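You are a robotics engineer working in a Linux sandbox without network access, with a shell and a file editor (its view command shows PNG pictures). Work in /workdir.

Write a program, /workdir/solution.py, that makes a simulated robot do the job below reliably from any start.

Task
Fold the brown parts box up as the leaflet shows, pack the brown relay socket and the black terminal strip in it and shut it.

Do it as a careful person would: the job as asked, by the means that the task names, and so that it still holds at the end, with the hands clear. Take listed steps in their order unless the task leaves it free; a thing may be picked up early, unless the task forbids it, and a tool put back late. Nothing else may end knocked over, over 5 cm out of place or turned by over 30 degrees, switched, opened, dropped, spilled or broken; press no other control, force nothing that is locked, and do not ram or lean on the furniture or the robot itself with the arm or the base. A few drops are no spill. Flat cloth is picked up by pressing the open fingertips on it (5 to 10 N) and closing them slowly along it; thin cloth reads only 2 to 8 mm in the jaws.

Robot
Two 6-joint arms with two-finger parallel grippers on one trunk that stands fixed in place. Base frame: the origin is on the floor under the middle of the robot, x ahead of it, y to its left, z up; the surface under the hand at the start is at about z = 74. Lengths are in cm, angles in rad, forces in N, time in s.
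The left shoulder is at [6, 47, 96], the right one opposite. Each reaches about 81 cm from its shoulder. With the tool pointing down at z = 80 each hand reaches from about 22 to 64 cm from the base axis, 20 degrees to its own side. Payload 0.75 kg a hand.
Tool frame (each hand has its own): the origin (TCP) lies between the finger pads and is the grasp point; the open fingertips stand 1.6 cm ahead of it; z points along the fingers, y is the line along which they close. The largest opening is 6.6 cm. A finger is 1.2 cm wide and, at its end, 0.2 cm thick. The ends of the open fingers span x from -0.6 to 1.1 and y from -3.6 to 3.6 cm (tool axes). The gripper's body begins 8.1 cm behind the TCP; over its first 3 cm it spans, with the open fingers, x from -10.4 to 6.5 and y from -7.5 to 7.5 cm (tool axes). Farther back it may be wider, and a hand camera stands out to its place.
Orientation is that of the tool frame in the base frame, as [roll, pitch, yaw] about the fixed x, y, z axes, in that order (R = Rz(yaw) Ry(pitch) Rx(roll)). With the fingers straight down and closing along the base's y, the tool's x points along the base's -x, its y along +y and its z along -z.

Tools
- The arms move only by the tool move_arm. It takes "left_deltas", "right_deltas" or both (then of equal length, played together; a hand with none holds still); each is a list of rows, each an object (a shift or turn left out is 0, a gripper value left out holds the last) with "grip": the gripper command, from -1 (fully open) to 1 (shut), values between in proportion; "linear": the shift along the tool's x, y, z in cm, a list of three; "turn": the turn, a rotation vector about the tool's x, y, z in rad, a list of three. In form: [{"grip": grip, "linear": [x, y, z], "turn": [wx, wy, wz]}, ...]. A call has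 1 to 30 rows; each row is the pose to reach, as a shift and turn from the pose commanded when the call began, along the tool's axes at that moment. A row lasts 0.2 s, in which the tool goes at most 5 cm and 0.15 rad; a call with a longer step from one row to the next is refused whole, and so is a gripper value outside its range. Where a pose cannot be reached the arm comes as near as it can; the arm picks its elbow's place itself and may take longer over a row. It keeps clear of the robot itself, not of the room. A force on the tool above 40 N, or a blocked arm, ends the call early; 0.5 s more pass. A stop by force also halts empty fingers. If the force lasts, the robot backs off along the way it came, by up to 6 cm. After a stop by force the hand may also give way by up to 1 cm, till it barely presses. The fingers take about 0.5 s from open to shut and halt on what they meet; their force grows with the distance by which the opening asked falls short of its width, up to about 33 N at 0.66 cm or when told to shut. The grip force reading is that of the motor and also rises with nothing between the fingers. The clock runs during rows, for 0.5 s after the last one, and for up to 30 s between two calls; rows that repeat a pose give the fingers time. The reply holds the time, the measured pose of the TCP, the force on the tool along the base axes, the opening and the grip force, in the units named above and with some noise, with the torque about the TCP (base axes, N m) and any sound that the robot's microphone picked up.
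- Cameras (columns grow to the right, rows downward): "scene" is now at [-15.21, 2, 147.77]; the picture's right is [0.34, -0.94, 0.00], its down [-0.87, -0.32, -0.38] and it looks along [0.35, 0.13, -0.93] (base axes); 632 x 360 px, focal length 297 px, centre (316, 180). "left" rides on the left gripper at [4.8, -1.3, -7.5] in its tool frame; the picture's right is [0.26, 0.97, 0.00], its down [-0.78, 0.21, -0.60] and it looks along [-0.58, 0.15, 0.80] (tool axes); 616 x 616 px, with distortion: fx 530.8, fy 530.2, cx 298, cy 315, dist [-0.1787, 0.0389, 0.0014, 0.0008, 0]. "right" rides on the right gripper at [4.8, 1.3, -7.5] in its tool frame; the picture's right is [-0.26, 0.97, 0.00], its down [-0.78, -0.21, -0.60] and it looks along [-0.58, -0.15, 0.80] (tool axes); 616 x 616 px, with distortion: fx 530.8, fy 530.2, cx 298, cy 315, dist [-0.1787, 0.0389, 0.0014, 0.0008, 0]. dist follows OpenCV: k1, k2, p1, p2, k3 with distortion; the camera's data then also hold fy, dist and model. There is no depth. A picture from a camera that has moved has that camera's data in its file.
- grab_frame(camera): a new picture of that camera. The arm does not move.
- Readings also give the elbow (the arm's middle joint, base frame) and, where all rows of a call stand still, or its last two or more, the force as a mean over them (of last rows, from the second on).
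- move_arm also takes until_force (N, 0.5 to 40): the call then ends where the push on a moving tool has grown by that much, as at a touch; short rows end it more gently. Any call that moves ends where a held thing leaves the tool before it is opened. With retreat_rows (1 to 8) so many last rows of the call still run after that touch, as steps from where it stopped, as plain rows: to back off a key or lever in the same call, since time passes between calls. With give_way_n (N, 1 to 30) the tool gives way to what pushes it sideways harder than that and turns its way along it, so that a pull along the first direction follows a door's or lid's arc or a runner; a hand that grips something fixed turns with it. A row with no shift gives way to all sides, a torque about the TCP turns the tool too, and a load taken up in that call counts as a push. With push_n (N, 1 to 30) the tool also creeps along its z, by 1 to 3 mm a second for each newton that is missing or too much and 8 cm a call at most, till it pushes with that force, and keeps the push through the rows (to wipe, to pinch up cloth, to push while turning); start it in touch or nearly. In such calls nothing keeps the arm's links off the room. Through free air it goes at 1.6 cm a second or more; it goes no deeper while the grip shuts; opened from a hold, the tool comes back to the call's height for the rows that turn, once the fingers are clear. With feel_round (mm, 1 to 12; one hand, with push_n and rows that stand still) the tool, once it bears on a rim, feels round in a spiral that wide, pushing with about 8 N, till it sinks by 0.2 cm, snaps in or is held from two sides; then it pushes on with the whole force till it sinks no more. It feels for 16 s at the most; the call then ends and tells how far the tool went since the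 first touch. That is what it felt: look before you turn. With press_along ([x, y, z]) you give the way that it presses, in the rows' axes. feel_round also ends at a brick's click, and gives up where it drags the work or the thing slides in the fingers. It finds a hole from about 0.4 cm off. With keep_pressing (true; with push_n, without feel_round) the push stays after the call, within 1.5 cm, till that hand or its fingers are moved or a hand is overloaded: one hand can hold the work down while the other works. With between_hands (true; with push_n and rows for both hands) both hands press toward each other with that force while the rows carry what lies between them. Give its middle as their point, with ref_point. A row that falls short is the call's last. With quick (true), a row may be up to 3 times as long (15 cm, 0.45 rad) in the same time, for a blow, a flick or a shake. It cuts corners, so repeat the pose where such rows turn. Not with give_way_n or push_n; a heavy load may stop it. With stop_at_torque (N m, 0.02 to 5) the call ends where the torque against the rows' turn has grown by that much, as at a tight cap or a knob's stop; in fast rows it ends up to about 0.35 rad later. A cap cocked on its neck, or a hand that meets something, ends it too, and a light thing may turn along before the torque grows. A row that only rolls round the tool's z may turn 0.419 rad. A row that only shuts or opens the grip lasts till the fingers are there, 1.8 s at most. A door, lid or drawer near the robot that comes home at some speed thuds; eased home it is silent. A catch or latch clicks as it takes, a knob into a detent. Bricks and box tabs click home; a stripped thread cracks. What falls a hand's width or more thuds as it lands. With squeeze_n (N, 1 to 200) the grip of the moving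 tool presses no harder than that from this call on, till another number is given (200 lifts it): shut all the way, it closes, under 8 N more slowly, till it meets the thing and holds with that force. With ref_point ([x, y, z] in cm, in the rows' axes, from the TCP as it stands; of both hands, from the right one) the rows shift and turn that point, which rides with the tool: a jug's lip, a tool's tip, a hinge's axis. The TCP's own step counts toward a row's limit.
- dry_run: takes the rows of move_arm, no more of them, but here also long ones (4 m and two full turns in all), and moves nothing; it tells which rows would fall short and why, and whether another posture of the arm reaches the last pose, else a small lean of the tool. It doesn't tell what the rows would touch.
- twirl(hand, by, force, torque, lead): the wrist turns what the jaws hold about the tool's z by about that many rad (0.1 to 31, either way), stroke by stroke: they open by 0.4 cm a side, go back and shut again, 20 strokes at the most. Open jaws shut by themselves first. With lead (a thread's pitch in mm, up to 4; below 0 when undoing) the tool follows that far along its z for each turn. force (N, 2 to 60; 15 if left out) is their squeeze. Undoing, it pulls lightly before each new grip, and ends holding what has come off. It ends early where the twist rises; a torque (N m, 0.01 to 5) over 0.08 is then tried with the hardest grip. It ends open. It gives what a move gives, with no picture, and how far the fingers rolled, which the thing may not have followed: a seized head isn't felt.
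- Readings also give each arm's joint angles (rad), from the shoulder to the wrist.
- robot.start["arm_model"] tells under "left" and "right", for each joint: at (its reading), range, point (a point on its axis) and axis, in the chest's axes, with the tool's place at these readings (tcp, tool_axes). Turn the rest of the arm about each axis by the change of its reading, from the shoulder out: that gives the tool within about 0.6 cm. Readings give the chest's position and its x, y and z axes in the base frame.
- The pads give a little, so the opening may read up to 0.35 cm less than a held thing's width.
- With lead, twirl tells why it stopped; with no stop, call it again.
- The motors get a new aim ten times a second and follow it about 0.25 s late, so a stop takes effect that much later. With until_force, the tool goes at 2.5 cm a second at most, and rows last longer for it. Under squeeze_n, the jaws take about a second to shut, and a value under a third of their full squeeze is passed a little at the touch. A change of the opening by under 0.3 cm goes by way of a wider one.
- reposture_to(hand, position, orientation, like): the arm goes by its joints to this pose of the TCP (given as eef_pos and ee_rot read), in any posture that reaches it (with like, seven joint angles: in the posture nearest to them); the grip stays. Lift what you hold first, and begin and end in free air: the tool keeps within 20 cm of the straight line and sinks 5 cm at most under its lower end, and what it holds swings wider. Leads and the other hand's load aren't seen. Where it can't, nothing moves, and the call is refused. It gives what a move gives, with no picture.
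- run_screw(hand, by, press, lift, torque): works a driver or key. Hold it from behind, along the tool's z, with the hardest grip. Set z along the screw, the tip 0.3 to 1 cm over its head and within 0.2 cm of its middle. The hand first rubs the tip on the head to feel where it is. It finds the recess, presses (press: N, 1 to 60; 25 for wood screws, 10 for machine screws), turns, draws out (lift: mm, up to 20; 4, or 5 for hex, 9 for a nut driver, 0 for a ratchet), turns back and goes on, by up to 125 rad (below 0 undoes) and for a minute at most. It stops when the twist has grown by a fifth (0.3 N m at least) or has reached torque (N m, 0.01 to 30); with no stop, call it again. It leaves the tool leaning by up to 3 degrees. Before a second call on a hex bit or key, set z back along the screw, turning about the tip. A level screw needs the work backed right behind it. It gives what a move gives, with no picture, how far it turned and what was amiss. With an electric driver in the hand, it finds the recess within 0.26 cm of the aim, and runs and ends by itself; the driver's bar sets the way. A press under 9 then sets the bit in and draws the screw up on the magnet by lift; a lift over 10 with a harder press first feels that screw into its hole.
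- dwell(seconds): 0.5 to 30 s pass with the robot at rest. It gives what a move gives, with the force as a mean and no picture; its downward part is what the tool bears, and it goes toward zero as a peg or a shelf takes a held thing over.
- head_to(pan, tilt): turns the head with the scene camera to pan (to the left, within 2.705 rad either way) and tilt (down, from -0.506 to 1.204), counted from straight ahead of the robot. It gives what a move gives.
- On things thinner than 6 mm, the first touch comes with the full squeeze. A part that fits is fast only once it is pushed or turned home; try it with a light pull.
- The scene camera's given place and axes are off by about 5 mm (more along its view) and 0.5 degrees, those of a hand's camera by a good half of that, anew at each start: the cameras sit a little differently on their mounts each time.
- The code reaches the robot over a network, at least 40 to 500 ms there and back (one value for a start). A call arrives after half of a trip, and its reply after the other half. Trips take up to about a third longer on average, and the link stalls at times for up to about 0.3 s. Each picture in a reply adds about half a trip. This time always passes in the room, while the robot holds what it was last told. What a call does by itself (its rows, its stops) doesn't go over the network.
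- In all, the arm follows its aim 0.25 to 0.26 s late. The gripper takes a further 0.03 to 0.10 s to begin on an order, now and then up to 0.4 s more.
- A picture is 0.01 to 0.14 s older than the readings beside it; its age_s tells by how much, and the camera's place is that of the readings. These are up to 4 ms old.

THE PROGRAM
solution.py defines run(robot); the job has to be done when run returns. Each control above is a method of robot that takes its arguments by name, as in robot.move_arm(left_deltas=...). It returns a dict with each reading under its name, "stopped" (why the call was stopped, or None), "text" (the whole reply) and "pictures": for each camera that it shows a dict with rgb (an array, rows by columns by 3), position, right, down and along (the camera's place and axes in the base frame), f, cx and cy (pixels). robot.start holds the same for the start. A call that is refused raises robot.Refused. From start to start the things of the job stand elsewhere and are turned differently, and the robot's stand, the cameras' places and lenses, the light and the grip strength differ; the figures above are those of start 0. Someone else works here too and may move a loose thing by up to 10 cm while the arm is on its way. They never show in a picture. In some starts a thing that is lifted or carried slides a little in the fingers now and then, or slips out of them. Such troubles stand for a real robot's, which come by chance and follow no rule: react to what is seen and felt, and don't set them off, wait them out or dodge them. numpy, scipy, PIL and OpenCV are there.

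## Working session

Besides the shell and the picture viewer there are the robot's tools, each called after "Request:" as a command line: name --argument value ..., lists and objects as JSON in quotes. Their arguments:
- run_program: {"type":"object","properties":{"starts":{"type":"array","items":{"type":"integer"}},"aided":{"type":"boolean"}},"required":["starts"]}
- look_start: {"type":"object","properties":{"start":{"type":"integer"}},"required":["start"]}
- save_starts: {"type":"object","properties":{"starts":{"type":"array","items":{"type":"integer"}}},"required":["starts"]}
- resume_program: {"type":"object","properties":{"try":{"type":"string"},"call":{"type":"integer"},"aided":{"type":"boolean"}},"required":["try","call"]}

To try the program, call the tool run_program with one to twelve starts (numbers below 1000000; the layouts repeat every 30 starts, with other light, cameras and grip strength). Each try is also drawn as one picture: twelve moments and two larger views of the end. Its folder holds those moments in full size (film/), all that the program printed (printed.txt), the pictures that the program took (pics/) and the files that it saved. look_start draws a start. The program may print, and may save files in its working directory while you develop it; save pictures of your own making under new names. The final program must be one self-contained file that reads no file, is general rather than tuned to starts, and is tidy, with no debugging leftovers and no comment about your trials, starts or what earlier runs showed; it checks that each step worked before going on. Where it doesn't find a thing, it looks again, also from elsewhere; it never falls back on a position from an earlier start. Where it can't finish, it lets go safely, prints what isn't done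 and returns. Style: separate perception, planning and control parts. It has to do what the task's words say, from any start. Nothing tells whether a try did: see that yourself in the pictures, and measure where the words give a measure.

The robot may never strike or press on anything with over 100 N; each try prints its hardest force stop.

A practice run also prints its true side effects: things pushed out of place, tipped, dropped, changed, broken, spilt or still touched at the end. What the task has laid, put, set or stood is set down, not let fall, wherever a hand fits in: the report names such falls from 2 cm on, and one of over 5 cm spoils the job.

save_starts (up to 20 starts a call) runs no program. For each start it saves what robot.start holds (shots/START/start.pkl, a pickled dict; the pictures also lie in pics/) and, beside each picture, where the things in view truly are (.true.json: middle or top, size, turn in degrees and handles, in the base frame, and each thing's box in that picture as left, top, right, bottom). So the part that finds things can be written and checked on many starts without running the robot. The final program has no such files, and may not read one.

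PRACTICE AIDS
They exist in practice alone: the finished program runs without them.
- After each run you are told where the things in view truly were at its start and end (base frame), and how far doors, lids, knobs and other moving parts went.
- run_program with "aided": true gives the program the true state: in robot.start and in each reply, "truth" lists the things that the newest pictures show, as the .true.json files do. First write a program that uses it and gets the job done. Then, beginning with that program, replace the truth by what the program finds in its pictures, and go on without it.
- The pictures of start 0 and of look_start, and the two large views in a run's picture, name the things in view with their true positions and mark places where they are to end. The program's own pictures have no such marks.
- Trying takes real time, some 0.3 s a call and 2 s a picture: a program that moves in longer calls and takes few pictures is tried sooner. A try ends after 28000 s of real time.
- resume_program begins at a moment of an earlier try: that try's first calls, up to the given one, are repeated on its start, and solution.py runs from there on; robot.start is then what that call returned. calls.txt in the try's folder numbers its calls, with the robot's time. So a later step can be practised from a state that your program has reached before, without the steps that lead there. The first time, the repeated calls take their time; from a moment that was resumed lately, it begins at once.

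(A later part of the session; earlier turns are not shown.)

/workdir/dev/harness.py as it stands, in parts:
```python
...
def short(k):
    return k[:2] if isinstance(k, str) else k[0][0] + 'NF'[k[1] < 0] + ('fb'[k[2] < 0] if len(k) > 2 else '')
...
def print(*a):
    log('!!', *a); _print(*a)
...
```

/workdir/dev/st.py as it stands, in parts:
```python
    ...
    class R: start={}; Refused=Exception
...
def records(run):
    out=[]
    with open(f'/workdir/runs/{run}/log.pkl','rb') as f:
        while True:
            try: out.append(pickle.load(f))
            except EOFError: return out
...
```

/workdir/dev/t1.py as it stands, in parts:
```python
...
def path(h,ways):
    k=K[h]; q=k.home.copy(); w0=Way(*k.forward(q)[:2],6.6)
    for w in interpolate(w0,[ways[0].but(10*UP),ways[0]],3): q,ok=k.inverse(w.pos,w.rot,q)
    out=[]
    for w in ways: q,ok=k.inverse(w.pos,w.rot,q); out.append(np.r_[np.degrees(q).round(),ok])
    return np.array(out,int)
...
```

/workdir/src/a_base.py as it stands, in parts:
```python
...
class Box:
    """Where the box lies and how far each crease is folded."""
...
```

Request:
run_program --starts '[8,21,1,3,5,7,10,11,12,14,15,16]' --aided true

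```text
start 8: the program ran to its end; ended at 919 s after 471 calls; force stops 2, the hardest at 40 N; side effects: none; picture: runs/055_start8/film.png
truly, at the start (base frame, cm): brown parts box middle [28.9, -5.2, 74.1], turned 157.0 degrees; brown relay socket middle [42.3, 22.4, 75.9], turned -177.0 degrees; brown parts box inside top [28.8, -5.4, 74.3], turned 157.0 degrees; black terminal strip middle [42.9, 32.8, 75.9], turned -102.0 degrees; order board middle [42.5, 27.9, 74.5], turned 178.0 degrees; brown parts box left side middle [39.9, -9.9, 74.1], turned to -0.0 degrees (shut 90.0, open 0.0); brown parts box front wall middle [32.9, 4.4, 74.1], turned to -0.0 degrees (shut 90.0, open 0.0); brown parts box left front ear middle [43.8, -0.4, 74.1], turned to -0.0 degrees (shut 90.0, open 0.0); brown parts box inner wall middle [35.3, 10.0, 74.1], turned to -0.0 degrees (shut 90.0, open 0.0); brown parts box back wall middle [24.8, -14.8, 74.1], turned to -0.0 degrees (shut 90.0, open 0.0); brown parts box left back ear middle [35.8, -19.3, 74.1], turned to 0.0 degrees (shut 90.0, open 0.0); brown parts box wall top middle [34.1, 7.2, 74.1], turned to -0.0 degrees (shut 90.0, open 0.0); brown parts box right front ear middle [21.9, 8.8, 74.1], turned to -0.0 degrees (shut 90.0, open 0.0); brown parts box lid middle [21.0, -24.0, 74.1], turned to -0.0 degrees (shut 90.0, open 0.0); brown parts box left lid wing middle [30.8, -28.5, 74.1], turned to 0.0 degrees (shut 90.0, open 0.0); box leaflet middle [65.1, -4.2, 87.3], turned -89.0 degrees
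truly, at the end (base frame, cm): brown parts box middle [35.1, -9.2, 74.1], turned 180.0 degrees; black terminal strip middle [38.4, -8.8, 75.2], turned -88.0 degrees; order board middle [42.5, 27.9, 74.5], turned 178.0 degrees; brown parts box right back ear middle [28.9, -16.6, 76.9], turned to 89.5 degrees (shut 90.0, open 0.0); brown parts box left back ear middle [41.3, -16.6, 76.9], turned to 89.5 degrees (shut 90.0, open 0.0); brown parts box lid middle [35.1, -9.9, 79.3], turned to 94.7 degrees (shut 90.0, open 0.0); brown parts box right lid wing middle [26.3, -9.7, 77.2], turned to 88.1 degrees (shut 90.0, open 0.0); brown parts box right side middle [26.0, -9.2, 76.9], turned to 89.7 degrees (shut 90.0, open 0.0)
truly, parts that move: brown parts box left side turns from 90 (shut) to 0 (open) degrees: -0 at the start, -0 to 158.4 on the way, 89.7 at the end; brown parts box front wall turns from 90 (shut) to 0 (open) degrees: -0 at the start, -0.7 to 90.5 on the way, 89.5 at the end; brown parts box left front ear turns from 90 (shut) to 0 (open) degrees: -0 at the start, -70.2 to 154.8 on the way, 89.6 at the end; brown parts box inner wall turns from 90 (shut) to 0 (open) degrees: -0 at the start, -0 to 110 on the way, 85.3 at the end; brown parts box back wall turns from 90 (shut) to 0 (open) degrees: -0 at the start, -1.6 to 90.5 on the way, 87.8 at the end; brown parts box left back ear turns from 90 (shut) to 0 (open) degrees: 0 at the start, -64.8 to 149.6 on the way, 89.5 at the end; brown parts box wall top turns from 90 (shut) to 0 (open) degrees: -0 at the start, -0.3 to 97.3 on the way, 94 at the end; brown parts box right front ear turns from 90 (shut) to 0 (open) degrees: -0 at the start, -70 to 150.4 on the way, 89.6 at the end
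lining the blank up: a move ended early: stopped in row 4 (right hand): the force on the tool passed its limit at 40 N (the readings are from after the stop); the commanded pose is now the measured one
raising a side: it has sprung flat again
raising a side: it has sprung flat again
raising a side: a move ended early: stopped in row 3 (right hand): the force on the tool passed its limit at 40 N (the readings are from after the stop); the commanded pose is now the measured one
packing a part: the part has been moved
DONE

start 21: the program ran to its end; ended at 767 s after 349 calls; force stops 0; side effects: none; picture: runs/055_start21/film.png
truly, at the start (base frame, cm): brown parts box middle [39.1, -23.4, 74.1], turned -165.0 degrees; brown relay socket middle [45.0, 10.8, 75.9], turned 158.0 degrees; brown parts box inside top [39.2, -23.6, 74.3], turned -165.0 degrees; black terminal strip middle [50.0, 20.0, 75.9], turned -127.0 degrees; brown parts box front wall middle [36.4, -13.4, 74.1], turned to -0.0 degrees (shut 90.0, open 0.0); brown parts box wall top middle [35.6, -10.4, 74.1], turned to -0.0 degrees (shut 90.0, open 0.0); brown parts box right side middle [27.6, -26.6, 74.1], turned to -0.0 degrees (shut 90.0, open 0.0); brown parts box right front ear middle [25.0, -16.7, 74.1], turned to -0.0 degrees (shut 90.0, open 0.0); brown parts box inner wall middle [34.8, -7.5, 74.1], turned to -0.0 degrees (shut 90.0, open 0.0); brown parts box back wall middle [41.9, -33.5, 74.1], turned to -0.0 degrees (shut 90.0, open 0.0); brown parts box left side middle [50.6, -20.3, 74.1], turned to -0.0 degrees (shut 90.0, open 0.0); brown parts box left front ear middle [47.9, -10.4, 74.1], turned to -0.0 degrees (shut 90.0, open 0.0); brown parts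 box right back ear middle [30.3, -36.5, 74.1], turned to 0.0 degrees (shut 90.0, open 0.0); order board middle [47.5, 15.7, 74.5], turned 153.0 degrees; brown parts box left back ear middle [53.3, -30.2, 74.1], turned to 0.0 degrees (shut 90.0, open 0.0); brown parts box lid middle [44.4, -43.1, 74.1], turned to 0.0 degrees (shut 90.0, open 0.0)
truly, at the end (base frame, cm): black terminal strip middle [38.4, -9.2, 75.2], turned 179.0 degrees; folded blue t-shirt middle [50.2, 69.9, 76.9], turned -179.0 degrees; brown parts box lid middle [35.2, -10.2, 79.3], turned to 94.4 degrees (shut 90.0, open 0.0); folded blue t-shirt middle [50.6, 69.3, 74.9], turned 179.0 degrees; order board middle [47.3, 15.5, 74.5], turned 153.0 degrees; brown parts box right side middle [26.0, -9.3, 76.9], turned to 89.7 degrees (shut 90.0, open 0.0)
truly, parts that move: brown parts box front wall turns from 90 (shut) to 0 (open) degrees: -0 at the start, -0.6 to 90.5 on the way, 89.5 at the end; brown parts box wall top turns from 90 (shut) to 0 (open) degrees: -0 at the start, -0.1 to 97.4 on the way, 93.4 at the end; brown parts box right side turns from 90 (shut) to 0 (open) degrees: -0 at the start, -0 to 157.9 on the way, 89.7 at the end; brown parts box right front ear turns from 90 (shut) to 0 (open) degrees: -0 at the start, -68.7 to 150.2 on the way, 89.6 at the end; brown parts box inner wall turns from 90 (shut) to 0 (open) degrees: -0 at the start, -0 to 109.6 on the way, 85.9 at the end; brown parts box back wall turns from 90 (shut) to 0 (open) degrees: -0 at the start, -1.6 to 90.5 on the way, 88.2 at the end; brown parts box left side turns from 90 (shut) to 0 (open) degrees: -0 at the start, -0 to 158.4 on the way, 89.7 at the end; brown parts box left front ear turns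 from 90 (shut) to 0 (open) degrees: -0 at the start, -70.1 to 155.3 on the way, 89.6 at the end
DONE

start 1: the program ran to its end; ended at 887 s after 405 calls; force stops 0; side effects: none; picture: runs/055_start1/film.png
truly, at the start (base frame, cm): brown parts box middle [38.9, -10.0, 74.1], turned 167.0 degrees; brown relay socket middle [40.9, 26.0, 75.9], turned -75.0 degrees; brown parts box inside top [38.9, -10.2, 74.3], turned 167.0 degrees; black terminal strip middle [30.5, 24.5, 75.9], turned 0.0 degrees; brown parts box right side middle [27.3, -7.3, 74.1], turned to -0.0 degrees (shut 90.0, open 0.0); brown parts box back wall middle [36.6, -20.2, 74.1], turned to -0.0 degrees (shut 90.0, open 0.0); brown parts box right back ear middle [25.0, -17.3, 74.1], turned to 0.0 degrees (shut 90.0, open 0.0); order board middle [35.5, 25.1, 74.5], turned -80.0 degrees; brown parts box front wall middle [41.3, 0.1, 74.1], turned to -0.0 degrees (shut 90.0, open 0.0); brown parts box right front ear middle [29.6, 2.7, 74.1], turned to -0.0 degrees (shut 90.0, open 0.0); brown parts box left side middle [50.5, -12.7, 74.1], turned to -0.0 degrees (shut 90.0, open 0.0); brown parts box wall top middle [41.9, 3.1, 74.1], turned to -0.0 degrees (shut 90.0, open 0.0); brown parts box lid middle [34.3, -29.8, 74.1], turned to 0.0 degrees (shut 90.0, open 0.0); brown parts box left back ear middle [48.2, -22.7, 74.1], turned to 0.0 degrees (shut 90.0, open 0.0); brown parts box right lid wing middle [23.7, -27.7, 74.1], turned to 0.0 degrees (shut 90.0, open 0.0); brown parts box inner wall middle [42.6, 6.1, 74.1], turned to -0.0 degrees (shut 90.0, open 0.0)
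truly, at the end (base frame, cm): black terminal strip middle [38.9, -8.4, 75.2], turned -86.0 degrees; order board middle [35.5, 25.1, 74.5], turned -80.0 degrees; brown parts box lid middle [35.4, -9.7, 79.3], turned to 94.8 degrees (shut 90.0, open 0.0); brown parts box right side middle [26.2, -8.9, 76.9], turned to 89.8 degrees (shut 90.0, open 0.0); folded blue t-shirt middle [40.1, 79.9, 76.9], turned -179.0 degrees
truly, parts that move: brown parts box right side turns from 90 (shut) to 0 (open) degrees: -0 at the start, -0 to 158.5 on the way, 89.8 at the end; brown parts box back wall turns from 90 (shut) to 0 (open) degrees: -0 at the start, -1 to 90.5 on the way, 87.8 at the end; brown parts box right back ear turns from 90 (shut) to 0 (open) degrees: 0 at the start, -37.1 to 151.2 on the way, 89.5 at the end; brown parts box front wall turns from 90 (shut) to 0 (open) degrees: -0 at the start, -0.6 to 90.5 on the way, 89.5 at the end; brown parts box right front ear turns from 90 (shut) to 0 (open) degrees: -0 at the start, -70.4 to 147.4 on the way, 89.6 at the end; brown parts box left side turns from 90 (shut) to 0 (open) degrees: -0 at the start, -0 to 158.7 on the way, 90.4 at the end; brown parts box wall top turns from 90 (shut) to 0 (open) degrees: -0 at the start, -0.2 to 97.1 on the way, 93.8 at the end; brown parts box lid turns from 90 (shut) to 0 (open) degrees: 0 at the start, -0.3 to 94.8 on the way, 94.8 at the end
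raising a side: it has sprung flat again
packing a part: the part has been moved
packing a part: the part has slipped out
DONE

start 3: the program ran to its end; ended at 962 s after 376 calls; force stops 0; side effects: none; picture: runs/055_start3/film.png
truly, at the start (base frame, cm): brown parts box middle [34.2, -14.2, 74.1], turned -167.0 degrees; brown relay socket middle [31.9, 18.8, 75.9], turned 102.0 degrees; brown parts box inside top [34.3, -14.4, 74.3], turned -167.0 degrees; black terminal strip middle [42.3, 19.8, 75.9], turned 177.0 degrees; brown parts box back wall middle [36.7, -24.4, 74.1], turned to -0.0 degrees (shut 90.0, open 0.0); brown parts box left back ear middle [48.2, -21.5, 74.1], turned to 0.0 degrees (shut 90.0, open 0.0); brown parts box lid middle [39.0, -34.0, 74.1], turned to 0.0 degrees (shut 90.0, open 0.0); brown parts box left side middle [45.8, -11.5, 74.1], turned to -0.0 degrees (shut 90.0, open 0.0); order board middle [37.3, 19.5, 74.5], turned 97.0 degrees; brown parts box left lid wing middle [49.5, -31.8, 74.1], turned to 0.0 degrees (shut 90.0, open 0.0); brown parts box right back ear middle [25.0, -27.0, 74.1], turned to 0.0 degrees (shut 90.0, open 0.0); brown parts box inner wall middle [30.4, 1.9, 74.1], turned to -0.0 degrees (shut 90.0, open 0.0); brown parts box right side middle [22.6, -17.0, 74.1], turned to -0.0 degrees (shut 90.0, open 0.0); brown parts box wall top middle [31.1, -1.1, 74.1], turned to -0.0 degrees (shut 90.0, open 0.0); brown parts box right lid wing middle [28.5, -36.8, 74.1], turned to 0.0 degrees (shut 90.0, open 0.0); brown parts box front wall middle [31.8, -4.1, 74.1], turned to -0.0 degrees (shut 90.0, open 0.0)
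truly, at the end (base frame, cm): black terminal strip middle [38.0, -8.9, 75.2], turned 88.0 degrees; order board middle [37.3, 19.5, 74.5], turned 97.0 degrees; brown parts box lid middle [35.1, -9.9, 79.4], turned to 94.5 degrees (shut 90.0, open 0.0); folded blue t-shirt middle [40.1, 79.9, 76.9], turned -179.0 degrees; brown parts box right side middle [26.0, -9.0, 76.9], turned to 90.2 degrees (shut 90.0, open 0.0)
truly, parts that move: brown parts box back wall turns from 90 (shut) to 0 (open) degrees: -0 at the start, -0.9 to 90.5 on the way, 87.8 at the end; brown parts box left back ear turns from 90 (shut) to 0 (open) degrees: 0 at the start, -68.8 to 155.9 on the way, 89.5 at the end; brown parts box lid turns from 90 (shut) to 0 (open) degrees: 0 at the start, -0.4 to 94.5 on the way, 94.5 at the end; brown parts box left side turns from 90 (shut) to 0 (open) degrees: -0 at the start, -0 to 159.1 on the way, 91.2 at the end; brown parts box left lid wing turns from 90 (shut) to 0 (open) degrees: 0 at the start, 0 to 149.9 on the way, 89 at the end; brown parts box right back ear turns from 90 (shut) to 0 (open) degrees: 0 at the start, -37.8 to 152.6 on the way, 89.5 at the end; brown parts box inner wall turns from 90 (shut) to 0 (open) degrees: -0 at the start, -0 to 109.9 on the way, 85.8 at the end; brown parts box right side turns from 90 (shut) to 0 (open) degrees: -0 at the start, -0 to 158.7 on the way, 90.2 at the end
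DONE

start 5: the program ran to its end; ended at 798 s after 430 calls; force stops 0; side effects: none; picture: runs/055_start5/film.png
truly, at the start (base frame, cm): brown parts box middle [40.6, -14.4, 74.1], turned -149.0 degrees; brown relay socket middle [42.6, 21.6, 75.9], turned -143.0 degrees; brown parts box inside top [40.7, -14.5, 74.3], turned -149.0 degrees; black terminal strip middle [37.3, 30.6, 75.9], turned -68.0 degrees; order board middle [39.6, 26.3, 74.5], turned -148.0 degrees; brown parts box right front ear middle [25.1, -11.6, 74.1], turned to -0.0 degrees (shut 90.0, open 0.0); brown parts box wall top middle [33.7, -2.7, 74.1], turned to -0.0 degrees (shut 90.0, open 0.0); brown parts box front wall middle [35.3, -5.4, 74.1], turned to -0.0 degrees (shut 90.0, open 0.0); brown parts box inner wall middle [32.2, -0.1, 74.1], turned to -0.0 degrees (shut 90.0, open 0.0); brown parts box right side middle [30.3, -20.4, 74.1], turned to -0.0 degrees (shut 90.0, open 0.0); brown parts box left front ear middle [45.6, 0.5, 74.1], turned to -0.0 degrees (shut 90.0, open 0.0); brown parts box left side middle [50.9, -8.3, 74.1], turned to -0.0 degrees (shut 90.0, open 0.0); brown parts box right back ear middle [35.6, -29.3, 74.1], turned to 0.0 degrees (shut 90.0, open 0.0); brown parts box back wall middle [45.9, -23.3, 74.1], turned to -0.0 degrees (shut 90.0, open 0.0); brown parts box left back ear middle [56.1, -17.1, 74.1], turned to 0.0 degrees (shut 90.0, open 0.0)
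truly, at the end (base frame, cm): brown parts box middle [35.5, -9.4, 74.1], turned -180.0 degrees; black terminal strip middle [39.3, -8.8, 75.2], turned -90.0 degrees; order board middle [39.6, 26.3, 74.5], turned -148.0 degrees; brown parts box left back ear middle [41.7, -16.7, 76.8], turned to 89.5 degrees (shut 90.0, open 0.0); brown parts box lid middle [35.5, -10.1, 79.4], turned to 94.5 degrees (shut 90.0, open 0.0); brown parts box right side middle [26.4, -9.4, 76.9], turned to 89.9 degrees (shut 90.0, open 0.0)
truly, parts that move: brown parts box right front ear turns from 90 (shut) to 0 (open) degrees: -0 at the start, -70.4 to 148.6 on the way, 89.6 at the end; brown parts box wall top turns from 90 (shut) to 0 (open) degrees: -0 at the start, -0.3 to 97.6 on the way, 94.5 at the end; brown parts box front wall turns from 90 (shut) to 0 (open) degrees: -0 at the start, -1.5 to 90.5 on the way, 89.5 at the end; brown parts box inner wall turns from 90 (shut) to 0 (open) degrees: -0 at the start, -0 to 110.3 on the way, 84.7 at the end; brown parts box right side turns from 90 (shut) to 0 (open) degrees: -0 at the start, -0 to 158.5 on the way, 89.9 at the end; brown parts box left front ear turns from 90 (shut) to 0 (open) degrees: -0 at the start, -73.4 to 153.9 on the way, 89.6 at the end; brown parts box left side turns from 90 (shut) to 0 (open) degrees: -0 at the start, -0 to 159.4 on the way, 91 at the end; brown parts box right back ear turns from 90 (shut) to 0 (open) degrees: 0 at the start, -62.1 to 154.3 on the way, 89.5 at the end
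raising a side: it has sprung flat again
DONE

start 7: the program ran to its end; ended at 793 s after 385 calls; force stops 0; side effects: none; picture: runs/055_start7/film.png
truly, at the start (base frame, cm): brown parts box middle [41.4, -9.9, 74.1], turned 169.0 degrees; brown relay socket middle [49.5, 32.6, 75.9], turned -3.0 degrees; brown parts box inside top [41.3, -10.0, 74.3], turned 169.0 degrees; black terminal strip middle [47.8, 22.3, 75.9], turned 72.0 degrees; brown parts box right side middle [29.7, -7.6, 74.1], turned to -0.0 degrees (shut 90.0, open 0.0); brown parts box right back ear middle [27.8, -17.7, 74.1], turned to 0.0 degrees (shut 90.0, open 0.0); brown parts box back wall middle [39.4, -20.1, 74.1], turned to -0.0 degrees (shut 90.0, open 0.0); order board middle [48.8, 27.2, 74.5], turned -8.0 degrees; brown parts box right front ear middle [31.6, 2.4, 74.1], turned to -0.0 degrees (shut 90.0, open 0.0); brown parts box front wall middle [43.3, 0.4, 74.1], turned to -0.0 degrees (shut 90.0, open 0.0); brown parts box inner wall middle [44.5, 6.4, 74.1], turned to -0.0 degrees (shut 90.0, open 0.0); brown parts box right lid wing middle [26.9, -28.1, 74.1], turned to 0.0 degrees (shut 90.0, open 0.0); brown parts box lid middle [37.6, -29.8, 74.1], turned to 0.0 degrees (shut 90.0, open 0.0); brown parts box wall top middle [43.9, 3.4, 74.1], turned to -0.0 degrees (shut 90.0, open 0.0); brown parts box left side middle [53.1, -12.1, 74.1], turned to -0.0 degrees (shut 90.0, open 0.0); brown parts box left back ear middle [51.2, -22.2, 74.1], turned to 0.0 degrees (shut 90.0, open 0.0)
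truly, at the end (base frame, cm): brown relay socket middle [39.5, -9.1, 75.2], turned -90.0 degrees; order board middle [48.8, 27.2, 74.5], turned -8.0 degrees; brown parts box back wall middle [36.0, -17.0, 76.9], turned to 87.8 degrees (shut 90.0, open 0.0); brown parts box lid middle [36.3, -10.0, 79.3], turned to 94.8 degrees (shut 90.0, open 0.0); brown parts box right side middle [27.2, -8.9, 76.9], turned to 89.9 degrees (shut 90.0, open 0.0)
truly, parts that move: brown parts box right side turns from 90 (shut) to 0 (open) degrees: -0 at the start, -0 to 157.8 on the way, 89.9 at the end; brown parts box right back ear turns from 90 (shut) to 0 (open) degrees: 0 at the start, -64 to 154.2 on the way, 89.5 at the end; brown parts box back wall turns from 90 (shut) to 0 (open) degrees: -0 at the start, -1.7 to 90.5 on the way, 87.8 at the end; brown parts box right front ear turns from 90 (shut) to 0 (open) degrees: -0 at the start, -68.1 to 148.3 on the way, 89.6 at the end; brown parts box front wall turns from 90 (shut) to 0 (open) degrees: -0 at the start, -1.5 to 90.6 on the way, 89.5 at the end; brown parts box inner wall turns from 90 (shut) to 0 (open) degrees: -0 at the start, -0 to 109.5 on the way, 86.7 at the end; brown parts box right lid wing turns from 90 (shut) to 0 (open) degrees: 0 at the start, 0 to 147.6 on the way, 88.2 at the end; brown parts box lid turns from 90 (shut) to 0 (open) degrees: 0 at the start, -0.5 to 94.8 on the way, 94.8 at the end
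raising a side: it has sprung flat again
DONE

start 10: the program ran to its end; ended at 762 s after 354 calls; force stops 0; side effects: none; picture: runs/055_start10/film.png
truly, at the start (base frame, cm): brown parts box middle [34.9, 1.8, 74.1], turned 165.0 degrees; brown relay socket middle [41.7, 29.0, 75.9], turned 106.0 degrees; brown parts box inside top [34.9, 1.7, 74.3], turned 165.0 degrees; black terminal strip middle [52.0, 30.7, 75.9], turned -179.0 degrees; order board middle [47.1, 30.0, 74.5], turned 101.0 degrees; brown parts box back wall middle [32.3, -8.3, 74.1], turned to -0.0 degrees (shut 90.0, open 0.0); brown parts box right side middle [23.4, 4.8, 74.1], turned to -0.0 degrees (shut 90.0, open 0.0); brown parts box right back ear middle [20.8, -5.1, 74.1], turned to 0.0 degrees (shut 90.0, open 0.0); brown parts box front wall middle [37.6, 11.9, 74.1], turned to -0.0 degrees (shut 90.0, open 0.0); brown parts box inner wall middle [39.1, 17.9, 74.1], turned to -0.0 degrees (shut 90.0, open 0.0); brown parts box right front ear middle [26.0, 14.7, 74.1], turned to -0.0 degrees (shut 90.0, open 0.0); brown parts box lid middle [29.8, -17.8, 74.1], turned to 0.0 degrees (shut 90.0, open 0.0); brown parts box right lid wing middle [19.3, -15.5, 74.1], turned to 0.0 degrees (shut 90.0, open 0.0); brown parts box left side middle [46.5, -1.2, 74.1], turned to -0.0 degrees (shut 90.0, open 0.0); brown parts box left back ear middle [43.9, -11.1, 74.1], turned to 0.0 degrees (shut 90.0, open 0.0); brown parts box wall top middle [38.3, 14.9, 74.1], turned to -0.0 degrees (shut 90.0, open 0.0)
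truly, at the end (base frame, cm): black terminal strip middle [39.2, -8.7, 75.2], turned 90.0 degrees; order board middle [47.1, 30.0, 74.5], turned 101.0 degrees; brown parts box lid middle [36.0, -9.8, 79.3], turned to 94.8 degrees (shut 90.0, open 0.0); brown parts box right side middle [26.8, -9.1, 76.9], turned to 89.8 degrees (shut 90.0, open 0.0)
truly, parts that move: brown parts box back wall turns from 90 (shut) to 0 (open) degrees: -0 at the start, -1.6 to 90.5 on the way, 87.8 at the end; brown parts box right side turns from 90 (shut) to 0 (open) degrees: -0 at the start, -0 to 158 on the way, 89.8 at the end; brown parts box right back ear turns from 90 (shut) to 0 (open) degrees: 0 at the start, -63.7 to 152.5 on the way, 89.5 at the end; brown parts box front wall turns from 90 (shut) to 0 (open) degrees: -0 at the start, -0.9 to 90.5 on the way, 89.5 at the end; brown parts box inner wall turns from 90 (shut) to 0 (open) degrees: -0 at the start, -0 to 109.3 on the way, 87.1 at the end; brown parts box right front ear turns from 90 (shut) to 0 (open) degrees: -0 at the start, -68.9 to 147.8 on the way, 89.6 at the end; brown parts box lid turns from 90 (shut) to 0 (open) degrees: 0 at the start, -0.4 to 94.8 on the way, 94.8 at the end; brown parts box right lid wing turns from 90 (shut) to 0 (open) degrees: 0 at the start, 0 to 149.9 on the way, 88.8 at the end
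DONE

start 11: the program ran to its end; ended at 781 s after 381 calls; force stops 0; side effects: none; picture: runs/055_start11/film.png
truly, at the start (base frame, cm): brown parts box middle [36.5, -2.8, 74.1], turned 162.0 degrees; brown relay socket middle [51.0, 26.8, 75.9], turned -92.0 degrees; brown parts box inside top [36.5, -3.0, 74.3], turned 162.0 degrees; black terminal strip middle [40.6, 28.4, 75.9], turned -17.0 degrees; order board middle [45.5, 27.5, 74.5], turned -97.0 degrees; brown parts box inner wall middle [41.7, 12.9, 74.1], turned to -0.0 degrees (shut 90.0, open 0.0); brown parts box wall top middle [40.8, 10.0, 74.1], turned to -0.0 degrees (shut 90.0, open 0.0); brown parts box right side middle [25.2, 0.9, 74.1], turned to -0.0 degrees (shut 90.0, open 0.0); brown parts box right back ear middle [22.0, -8.8, 74.1], turned to 0.0 degrees (shut 90.0, open 0.0); brown parts box right front ear middle [28.5, 10.7, 74.1], turned to -0.0 degrees (shut 90.0, open 0.0); brown parts box back wall middle [33.2, -12.7, 74.1], turned to -0.0 degrees (shut 90.0, open 0.0); brown parts box front wall middle [39.8, 7.1, 74.1], turned to -0.0 degrees (shut 90.0, open 0.0); brown parts box right lid wing middle [19.8, -19.0, 74.1], turned to 0.0 degrees (shut 90.0, open 0.0); brown parts box lid middle [30.1, -22.1, 74.1], turned to 0.0 degrees (shut 90.0, open 0.0); brown parts box left side middle [47.8, -6.6, 74.1], turned to -0.0 degrees (shut 90.0, open 0.0); brown parts box left back ear middle [44.6, -16.3, 74.1], turned to 0.0 degrees (shut 90.0, open 0.0)
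truly, at the end (base frame, cm): brown relay socket middle [39.5, -8.7, 75.2], turned 177.0 degrees; order board middle [45.5, 27.5, 74.5], turned -97.0 degrees; brown parts box lid middle [36.0, -9.9, 79.3], turned to 94.8 degrees (shut 90.0, open 0.0); brown parts box right side middle [26.9, -8.8, 76.9], turned to 89.8 degrees (shut 90.0, open 0.0)
truly, parts that move: brown parts box inner wall turns from 90 (shut) to 0 (open) degrees: -0 at the start, -0 to 109.7 on the way, 84.5 at the end; brown parts box wall top turns from 90 (shut) to 0 (open) degrees: -0 at the start, -0.2 to 97.9 on the way, 94.7 at the end; brown parts box right side turns from 90 (shut) to 0 (open) degrees: -0 at the start, -0 to 158 on the way, 89.8 at the end; brown parts box right back ear turns from 90 (shut) to 0 (open) degrees: 0 at the start, -61.1 to 150.9 on the way, 89.5 at the end; brown parts box right front ear turns from 90 (shut) to 0 (open) degrees: -0 at the start, -68.9 to 148.2 on the way, 89.6 at the end; brown parts box back wall turns from 90 (shut) to 0 (open) degrees: -0 at the start, -1.6 to 90.5 on the way, 87.8 at the end; brown parts box front wall turns from 90 (shut) to 0 (open) degrees: -0 at the start, -1.3 to 90.8 on the way, 89.5 at the end; brown parts box right lid wing turns from 90 (shut) to 0 (open) degrees: 0 at the start, -0.3 to 149.2 on the way, 88.3 at the end
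DONE

start 12: the program ran to its end; ended at 844 s after 383 calls; force stops 0; side effects: none; picture: runs/055_start12/film.png
truly, at the start (base frame, cm): brown parts box middle [29.9, 0.1, 74.1], turned 147.0 degrees; brown relay socket middle [40.0, 25.8, 75.9], turned 126.0 degrees; brown parts box inside top [29.8, -0.1, 74.3], turned 147.0 degrees; black terminal strip middle [49.1, 31.0, 75.9], turned -159.0 degrees; order board middle [44.7, 28.7, 74.5], turned 121.0 degrees; brown parts box inner wall middle [39.0, 13.9, 74.1], turned to -0.0 degrees (shut 90.0, open 0.0); brown parts box wall top middle [37.3, 11.4, 74.1], turned to -0.0 degrees (shut 90.0, open 0.0); brown parts box right front ear middle [25.6, 15.2, 74.1], turned to -0.0 degrees (shut 90.0, open 0.0); brown parts box front wall middle [35.7, 8.8, 74.1], turned to -0.0 degrees (shut 90.0, open 0.0); brown parts box back wall middle [24.2, -8.6, 74.1], turned to -0.0 degrees (shut 90.0, open 0.0); brown parts box right side middle [20.0, 6.6, 74.1], turned to -0.0 degrees (shut 90.0, open 0.0); brown parts box left side middle [39.9, -6.5, 74.1], turned to -0.0 degrees (shut 90.0, open 0.0); brown parts box left back ear middle [34.2, -15.0, 74.1], turned to 0.0 degrees (shut 90.0, open 0.0); brown parts box left front ear middle [45.5, 2.1, 74.1], turned to -0.0 degrees (shut 90.0, open 0.0); brown parts box lid middle [18.7, -16.9, 74.1], turned to -0.0 degrees (shut 90.0, open 0.0); brown parts box left lid wing middle [27.6, -23.1, 74.1], turned to 0.0 degrees (shut 90.0, open 0.0)
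truly, at the end (base frame, cm): black terminal strip middle [38.6, -8.9, 75.2], turned 92.0 degrees; order board middle [44.7, 28.7, 74.5], turned 121.0 degrees; brown parts box lid middle [35.6, -10.0, 79.3], turned to 94.8 degrees (shut 90.0, open 0.0); brown parts box right side middle [26.4, -9.5, 76.9], turned to 89.9 degrees (shut 90.0, open 0.0)
truly, parts that move: brown parts box inner wall turns from 90 (shut) to 0 (open) degrees: -0 at the start, -0 to 109.7 on the way, 84.7 at the end; brown parts box wall top turns from 90 (shut) to 0 (open) degrees: -0 at the start, -0.2 to 97.2 on the way, 94.6 at the end; brown parts box right front ear turns from 90 (shut) to 0 (open) degrees: -0 at the start, -68.9 to 149.8 on the way, 89.6 at the end; brown parts box front wall turns from 90 (shut) to 0 (open) degrees: -0 at the start, -0.5 to 90.5 on the way, 89.5 at the end; brown parts box back wall turns from 90 (shut) to 0 (open) degrees: -0 at the start, -1.7 to 90.5 on the way, 87.8 at the end; brown parts box right side turns from 90 (shut) to 0 (open) degrees: -0 at the start, -0 to 158 on the way, 89.9 at the end; brown parts box left side turns from 90 (shut) to 0 (open) degrees: -0 at the start, -0 to 158.2 on the way, 90 at the end; brown parts box left back ear turns from 90 (shut) to 0 (open) degrees: 0 at the start, -64 to 150.7 on the way, 89.5 at the end
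DONE

start 14: the program ran to its end; ended at 780 s after 397 calls; force stops 0; side effects: none; picture: runs/055_start14/film.png
truly, at the start (base frame, cm): brown parts box middle [37.9, -11.1, 74.1], turned -177.0 degrees; brown relay socket middle [33.6, 21.2, 75.9], turned 95.0 degrees; brown parts box inside top [37.9, -11.3, 74.3], turned -177.0 degrees; black terminal strip middle [44.0, 21.0, 75.9], turned 170.0 degrees; order board middle [39.1, 21.3, 74.5], turned 90.0 degrees; brown parts box right side middle [26.0, -11.8, 74.1], turned to -0.0 degrees (shut 90.0, open 0.0); brown parts box right front ear middle [25.4, -1.5, 74.1], turned to -0.0 degrees (shut 90.0, open 0.0); brown parts box front wall middle [37.3, -0.7, 74.1], turned to -0.0 degrees (shut 90.0, open 0.0); brown parts box right back ear middle [26.5, -22.0, 74.1], turned to 0.0 degrees (shut 90.0, open 0.0); brown parts box wall top middle [37.1, 2.4, 74.1], turned to -0.0 degrees (shut 90.0, open 0.0); brown parts box inner wall middle [37.0, 5.4, 74.1], turned to -0.0 degrees (shut 90.0, open 0.0); brown parts box back wall middle [38.4, -21.5, 74.1], turned to -0.0 degrees (shut 90.0, open 0.0); brown parts box left side middle [49.8, -10.5, 74.1], turned to -0.0 degrees (shut 90.0, open 0.0); brown parts box left front ear middle [49.2, -0.2, 74.1], turned to -0.0 degrees (shut 90.0, open 0.0); brown parts box right lid wing middle [28.2, -32.3, 74.1], turned to 0.0 degrees (shut 90.0, open 0.0); brown parts box lid middle [39.0, -31.4, 74.1], turned to 0.0 degrees (shut 90.0, open 0.0)
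truly, at the end (base frame, cm): black terminal strip middle [39.0, -8.8, 75.2], turned 87.0 degrees; order board middle [39.1, 20.4, 74.5], turned 90.0 degrees; brown parts box lid middle [36.0, -9.6, 79.3], turned to 94.7 degrees (shut 90.0, open 0.0); folded blue t-shirt middle [40.2, 79.9, 76.9], turned -179.0 degrees; brown parts box right side middle [26.8, -9.0, 76.9], turned to 89.8 degrees (shut 90.0, open 0.0)
truly, parts that move: brown parts box right side turns from 90 (shut) to 0 (open) degrees: -0 at the start, -0 to 159.6 on the way, 89.8 at the end; brown parts box right front ear turns from 90 (shut) to 0 (open) degrees: -0 at the start, -73.7 to 146.6 on the way, 89.6 at the end; brown parts box front wall turns from 90 (shut) to 0 (open) degrees: -0 at the start, -0.6 to 90.5 on the way, 89.5 at the end; brown parts box right back ear turns from 90 (shut) to 0 (open) degrees: 0 at the start, -65.3 to 150.8 on the way, 89.5 at the end; brown parts box wall top turns from 90 (shut) to 0 (open) degrees: -0 at the start, -0.1 to 97 on the way, 94.8 at the end; brown parts box inner wall turns from 90 (shut) to 0 (open) degrees: -0 at the start, -0 to 109.2 on the way, 84.5 at the end; brown parts box back wall turns from 90 (shut) to 0 (open) degrees: -0 at the start, -1.5 to 90.5 on the way, 87.8 at the end; brown parts box left side turns from 90 (shut) to 0 (open) degrees: -0 at the start, -0 to 158.3 on the way, 89.8 at the end
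raising a side: it has sprung flat again
packing a part: the part has been moved
DONE

start 15: the program ran to its end; ended at 807 s after 343 calls; force stops 0; side effects: none; picture: runs/055_start15/film.png
truly, at the start (base frame, cm): brown parts box middle [34.1, -15.2, 74.1], turned 163.0 degrees; brown relay socket middle [32.3, 22.8, 75.9], turned -154.0 degrees; brown parts box inside top [34.0, -15.4, 74.3], turned 163.0 degrees; black terminal strip middle [28.8, 32.7, 75.9], turned -79.0 degrees; order board middle [30.3, 28.0, 74.5], turned -159.0 degrees; brown parts box inner wall middle [38.9, 0.6, 74.1], turned to -0.0 degrees (shut 90.0, open 0.0); brown parts box right side middle [22.7, -11.8, 74.1], turned to -0.0 degrees (shut 90.0, open 0.0); brown parts box right front ear middle [25.7, -2.0, 74.1], turned to -0.0 degrees (shut 90.0, open 0.0); brown parts box wall top middle [38.0, -2.3, 74.1], turned to -0.0 degrees (shut 90.0, open 0.0); brown parts box front wall middle [37.1, -5.2, 74.1], turned to -0.0 degrees (shut 90.0, open 0.0); brown parts box right back ear middle [19.7, -21.6, 74.1], turned to 0.0 degrees (shut 90.0, open 0.0); brown parts box back wall middle [31.0, -25.2, 74.1], turned to -0.0 degrees (shut 90.0, open 0.0); brown parts box left side middle [45.5, -18.7, 74.1], turned to -0.0 degrees (shut 90.0, open 0.0); brown parts box left front ear middle [48.4, -8.9, 74.1], turned to -0.0 degrees (shut 90.0, open 0.0); brown parts box right lid wing middle [17.7, -31.9, 74.1], turned to 0.0 degrees (shut 90.0, open 0.0); brown parts box left back ear middle [42.5, -28.5, 74.1], turned to 0.0 degrees (shut 90.0, open 0.0)
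truly, at the end (base frame, cm): brown parts box middle [34.3, -9.6, 74.1], turned 178.0 degrees; black terminal strip middle [37.7, -9.6, 75.2], turned -89.0 degrees; order board middle [30.3, 28.0, 74.5], turned -159.0 degrees; brown parts box right back ear middle [27.8, -16.7, 76.9], turned to 89.5 degrees (shut 90.0, open 0.0); brown parts box left back ear middle [40.1, -17.2, 76.9], turned to 89.5 degrees (shut 90.0, open 0.0); brown parts box lid middle [34.2, -10.3, 79.3], turned to 94.8 degrees (shut 90.0, open 0.0); brown parts box right lid wing middle [25.5, -9.7, 77.2], turned to 88.3 degrees (shut 90.0, open 0.0); brown parts box right side middle [25.1, -9.2, 76.9], turned to 90.2 degrees (shut 90.0, open 0.0); folded blue t-shirt middle [40.2, 79.9, 76.9], turned -179.0 degrees
truly, parts that move: brown parts box inner wall turns from 90 (shut) to 0 (open) degrees: -0 at the start, -0 to 109.4 on the way, 84.8 at the end; brown parts box right side turns from 90 (shut) to 0 (open) degrees: -0 at the start, -0 to 157.7 on the way, 90.2 at the end; brown parts box right front ear turns from 90 (shut) to 0 (open) degrees: -0 at the start, -67.9 to 148.1 on the way, 89.6 at the end; brown parts box wall top turns from 90 (shut) to 0 (open) degrees: -0 at the start, -0.3 to 98.3 on the way, 94.4 at the end; brown parts box front wall turns from 90 (shut) to 0 (open) degrees: -0 at the start, -2.3 to 90.8 on the way, 89.5 at the end; brown parts box right back ear turns from 90 (shut) to 0 (open) degrees: 0 at the start, -64 to 153.1 on the way, 89.5 at the end; brown parts box back wall turns from 90 (shut) to 0 (open) degrees: -0 at the start, -1.2 to 90.5 on the way, 87.8 at the end; brown parts box left side turns from 90 (shut) to 0 (open) degrees: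 -0 at the start, -0 to 159.1 on the way, 90.8 at the end
DONE

start 16: the program ran to its end; ended at 788 s after 379 calls; force stops 0; side effects: none; picture: runs/055_start16/film.png
truly, at the start (base frame, cm): brown parts box middle [40.3, -22.3, 74.1], turned 158.0 degrees; brown relay socket middle [56.3, 16.4, 75.9], turned -91.0 degrees; brown parts box inside top [40.2, -22.5, 74.3], turned 158.0 degrees; black terminal strip middle [46.0, 17.9, 75.9], turned -16.0 degrees; folded blue t-shirt middle [45.1, 69.9, 76.9], turned -179.0 degrees; brown parts box right side middle [29.2, -17.9, 74.1], turned to -0.0 degrees (shut 90.0, open 0.0); folded blue t-shirt middle [45.6, 69.3, 74.9], turned 179.0 degrees; brown parts box back wall middle [36.4, -32.0, 74.1], turned to -0.0 degrees (shut 90.0, open 0.0); brown parts box front wall middle [44.2, -12.6, 74.1], turned to -0.0 degrees (shut 90.0, open 0.0); brown parts box right back ear middle [25.4, -27.4, 74.1], turned to 0.0 degrees (shut 90.0, open 0.0); brown parts box right front ear middle [33.1, -8.3, 74.1], turned to -0.0 degrees (shut 90.0, open 0.0); brown parts box wall top middle [45.3, -9.8, 74.1], turned to -0.0 degrees (shut 90.0, open 0.0); brown parts box left side middle [51.3, -26.8, 74.1], turned to -0.0 degrees (shut 90.0, open 0.0); brown parts box inner wall middle [46.5, -7.0, 74.1], turned to -0.0 degrees (shut 90.0, open 0.0); brown parts box left back ear middle [47.5, -36.3, 74.1], turned to 0.0 degrees (shut 90.0, open 0.0); brown parts box left front ear middle [55.1, -17.3, 74.1], turned to -0.0 degrees (shut 90.0, open 0.0)
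truly, at the end (base frame, cm): brown relay socket middle [38.6, -9.1, 75.2], turned 178.0 degrees; folded blue t-shirt middle [45.1, 69.9, 76.9], turned -179.0 degrees; folded blue t-shirt middle [45.6, 69.3, 74.9], turned 179.0 degrees; brown parts box lid middle [35.3, -9.9, 79.3], turned to 94.7 degrees (shut 90.0, open 0.0); brown parts box right side middle [26.1, -9.2, 76.9], turned to 89.7 degrees (shut 90.0, open 0.0)
truly, parts that move: brown parts box right side turns from 90 (shut) to 0 (open) degrees: -0 at the start, -0 to 157.7 on the way, 89.7 at the end; brown parts box back wall turns from 90 (shut) to 0 (open) degrees: -0 at the start, -1.6 to 90.5 on the way, 87.8 at the end; brown parts box front wall turns from 90 (shut) to 0 (open) degrees: -0 at the start, -0.9 to 90.7 on the way, 89.5 at the end; brown parts box right back ear turns from 90 (shut) to 0 (open) degrees: 0 at the start, -63.3 to 148.8 on the way, 89.5 at the end; brown parts box right front ear turns from 90 (shut) to 0 (open) degrees: -0 at the start, -67.7 to 149.8 on the way, 89.6 at the end; brown parts box wall top turns from 90 (shut) to 0 (open) degrees: -0 at the start, -0.3 to 97.2 on the way, 94.2 at the end; brown parts box left side turns from 90 (shut) to 0 (open) degrees: -0 at the start, -0 to 158.4 on the way, 89.8 at the end; brown parts box inner wall turns from 90 (shut) to 0 (open) degrees: -0 at the start, -0 to 109.7 on the way, 85.1 at the end
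lining the blank up: a move ended early: out of reach
DONE
```

```bash
cd /workdir && mkdir -p old/src9a && cp src/*.py old/src9a/ && cat > dev/rep.py <<'E'
import sys; sys.path.insert(0,'/workdir/dev')
from st import *
for d in sorted(glob.glob(f'/workdir/runs/{sys.argv[1]}_start*')):
    run=os.path.basename(d); R=[r for r in records(run) if r['kind']=='look']; r=R[-1]
    if not r['true']: continue
    b=Box(*r['true']); out=[]
    shut=[x for x in R if 'shut' in x['where']]
    x=shut[0] if shut else r; bb=Box(*x['true'])
    for k,t in x['T'].items():
        if 'socket' in k or 'strip' in k:
            p=(np.array(t['centre'])-bb.origin)@bb.rot; out.append(f"{k[6:9]}({p[0]:.1f},{p[1]:.1f},{p[2]:.1f},t{t.get('tilt',0)})")
    print(run[4:],*out,*[f'{short(k)}{b.folds[k]:.0f}' for k in ('front','top','inner','back','lid','flap',('wing',1),('wing',-1))])
E
python3 dev/rep.py 055; grep -n -B2 -A1 '!!' runs/055_start8/log.txt | cut -c1-190 | head -40; grep -B3 -A1 '!!' runs/055_start16/log.txt | cut -c1-250
```

```text
start1 rel(0.3,3.3,1.2,t0) ter(0.4,-3.6,1.2,t0) fr90 to94 in86 ba88 li95 fl92 wN88 wF88
start10 rel(0.1,3.4,1.2,t0) ter(0.2,-3.2,1.2,t0) fr90 to92 in87 ba88 li95 fl91 wN89 wF88
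start11 rel(0.4,-3.5,1.2,t0) ter(0.4,3.4,1.2,t0) fr90 to95 in84 ba88 li95 fl86 wN88 wF88
start12 rel(-0.0,3.4,1.2,t0) ter(0.3,-3.0,1.2,t0) fr90 to95 in85 ba88 li95 fl92 wN88 wF88
start14 rel(0.3,3.4,1.2,t0) ter(0.1,-3.0,1.2,t0) fr90 to95 in84 ba88 li95 fl89 wN88 wF89
start15 rel(0.2,3.3,1.2,t0) ter(0.1,-3.4,1.2,t0) fr90 to94 in85 ba88 li95 fl85 wN88 wF88
start16 rel(0.1,-3.3,1.2,t0) ter(0.3,3.4,1.2,t0) fr90 to94 in85 ba88 li95 fl89 wN88 wF89
start21 rel(0.2,3.5,1.2,t0) ter(0.4,-3.2,1.2,t0) fr90 to94 in86 ba88 li94 fl91 wN89 wF88
start3 rel(0.0,3.3,1.2,t0) ter(0.2,-2.9,1.2,t0) fr90 to94 in86 ba88 li94 fl92 wN88 wF89
start5 rel(0.2,3.3,1.2,t0) ter(0.4,-3.8,1.2,t0) fr90 to95 in85 ba88 li94 fl87 wN88 wF89
start7 rel(0.2,-3.3,1.2,t0) ter(0.1,3.3,1.2,t0) fr90 to92 in87 ba88 li95 fl89 wN88 wF89
start8 rel(-0.2,3.3,1.2,t0) ter(0.4,-3.3,1.2,t0) fr90 to94 in85 ba88 li95 fl86 wN88 wF88
3-#7 t12 confirm<drag (28.9-0.71,-5.2-0.30,67-0.2) 
4-  >>[15] drag<bring stopped in row 4 (right hand): the force on the tool passed its limit at 40 N (the readings are from after the stop); the commanded pose is now the measured one
5:!! lining the blank up: a move ended early: stopped in row 4 (right hand): the force on the tool passed its limit at 40 N (the readings are from after the stop); the commanded pose is now 
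6-#24 t34 review (29.6-0.70,-5.8-0.18,68-0.1) 
--
18-#77 t124 confirm<prise+r (34.9+0.46,-19.2+0.21,90+0.6) 
19-#88 t145 confirm<raise_side+r (34.6+0.44,-19.4+0.26,90+0.1) sF4+0
20:!! raising a side: it has sprung flat again
21-#94 t155 review (34.6+0.57,-19.4+0.25,90-0.1) sF4-1 eFf0-1 eFb0-0
22-#97 t159 confirm<prise+r (34.6+0.44,-19.4+0.29,90+0.1) 
23-#109 t176 confirm<raise_side+r (34.3+0.43,-19.5+0.22,89+0.4) sF5+1
24:!! raising a side: it has sprung flat again
25-#115 t185 review (34.3+0.55,-19.5+0.22,89+0.3) sF5+0 eFf0-3 eFb0-1
--
33-#168 t283 confirm<raise_side+r (40.5+0.63,-19.3+0.16,90+0.0) sN13-2
34-  >>[180] fold_over<raise_side stopped in row 3 (right hand): the force on the tool passed its limit at 40 N (the readings are from after the stop); the commanded pose is now the measured
35:!! raising a side: a move ended early: stopped in row 3 (right hand): the force on the tool passed its limit at 40 N (the readings are from after the stop); the commanded pose is now the 
36-#190 t322 review (40.1+0.57,-19.1+0.30,91+0.1) sN92-13 eNf-35+12 eNb-33+11
--
84-  parts#397 left ter[0.4 0.4]h1z75s[4.9 3.2]
85-  there#402 49 0.0
86:!! packing a part: the part has been moved
87-#408 t822 review (35.0+0.53,-9.9+0.15,89-0.2) ba28+4 li28-7 fl54+18
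--
111-   probe#467 r e[-0.4 -0.1 -0.2] F[2.5, 2.1, -2.8] (35.1,-9.2,90,t0) ba89 li94 fl86 wN88 wF88 sN90 sF90 eNb90 eFb90
112-#471 t919 shut (35.1+0.61,-9.2+0.03,90+0.1) ba88+3 li95-8 fl86-9
113:!! DONE
#7 t12 confirm<drag (40.3-0.06,-22.3-0.17,68-0.3) 
#16 t24 drag<bring (38.3-0.03,-19.1-0.21,80-0.5) 
  >>[17] drag<bring left hand out of reach, approached as far as the arm can: row 4 (row 4: the arm would meet the robot's body; short by 1.2 cm and 0.0 rad)
!! lining the blank up: a move ended early: out of reach
#26 t40 review (37.5-0.03,-19.6-0.13,80-0.5) 
--
   probe#372 l e[-0.2 -0.  -0. ] F[-2.7, 5.0, 15.4] (35.2,-9.2,90,t0) ba90 li93 fl89 wN88 wF89 sN90 sF90 eNb90 eFb90
   probe#375 r e[-0.3 -0.2 -0.3] F[2.0, 1.8, -1.7] (35.3,-9.2,90,t0) ba89 li94 fl89 wN88 wF89 sN90 sF90 eNb90 eFb90
#379 t788 shut (35.3+0.68,-9.2-0.08,90-0.2) ba88+2 li95-5 fl89-13
!! DONE
```

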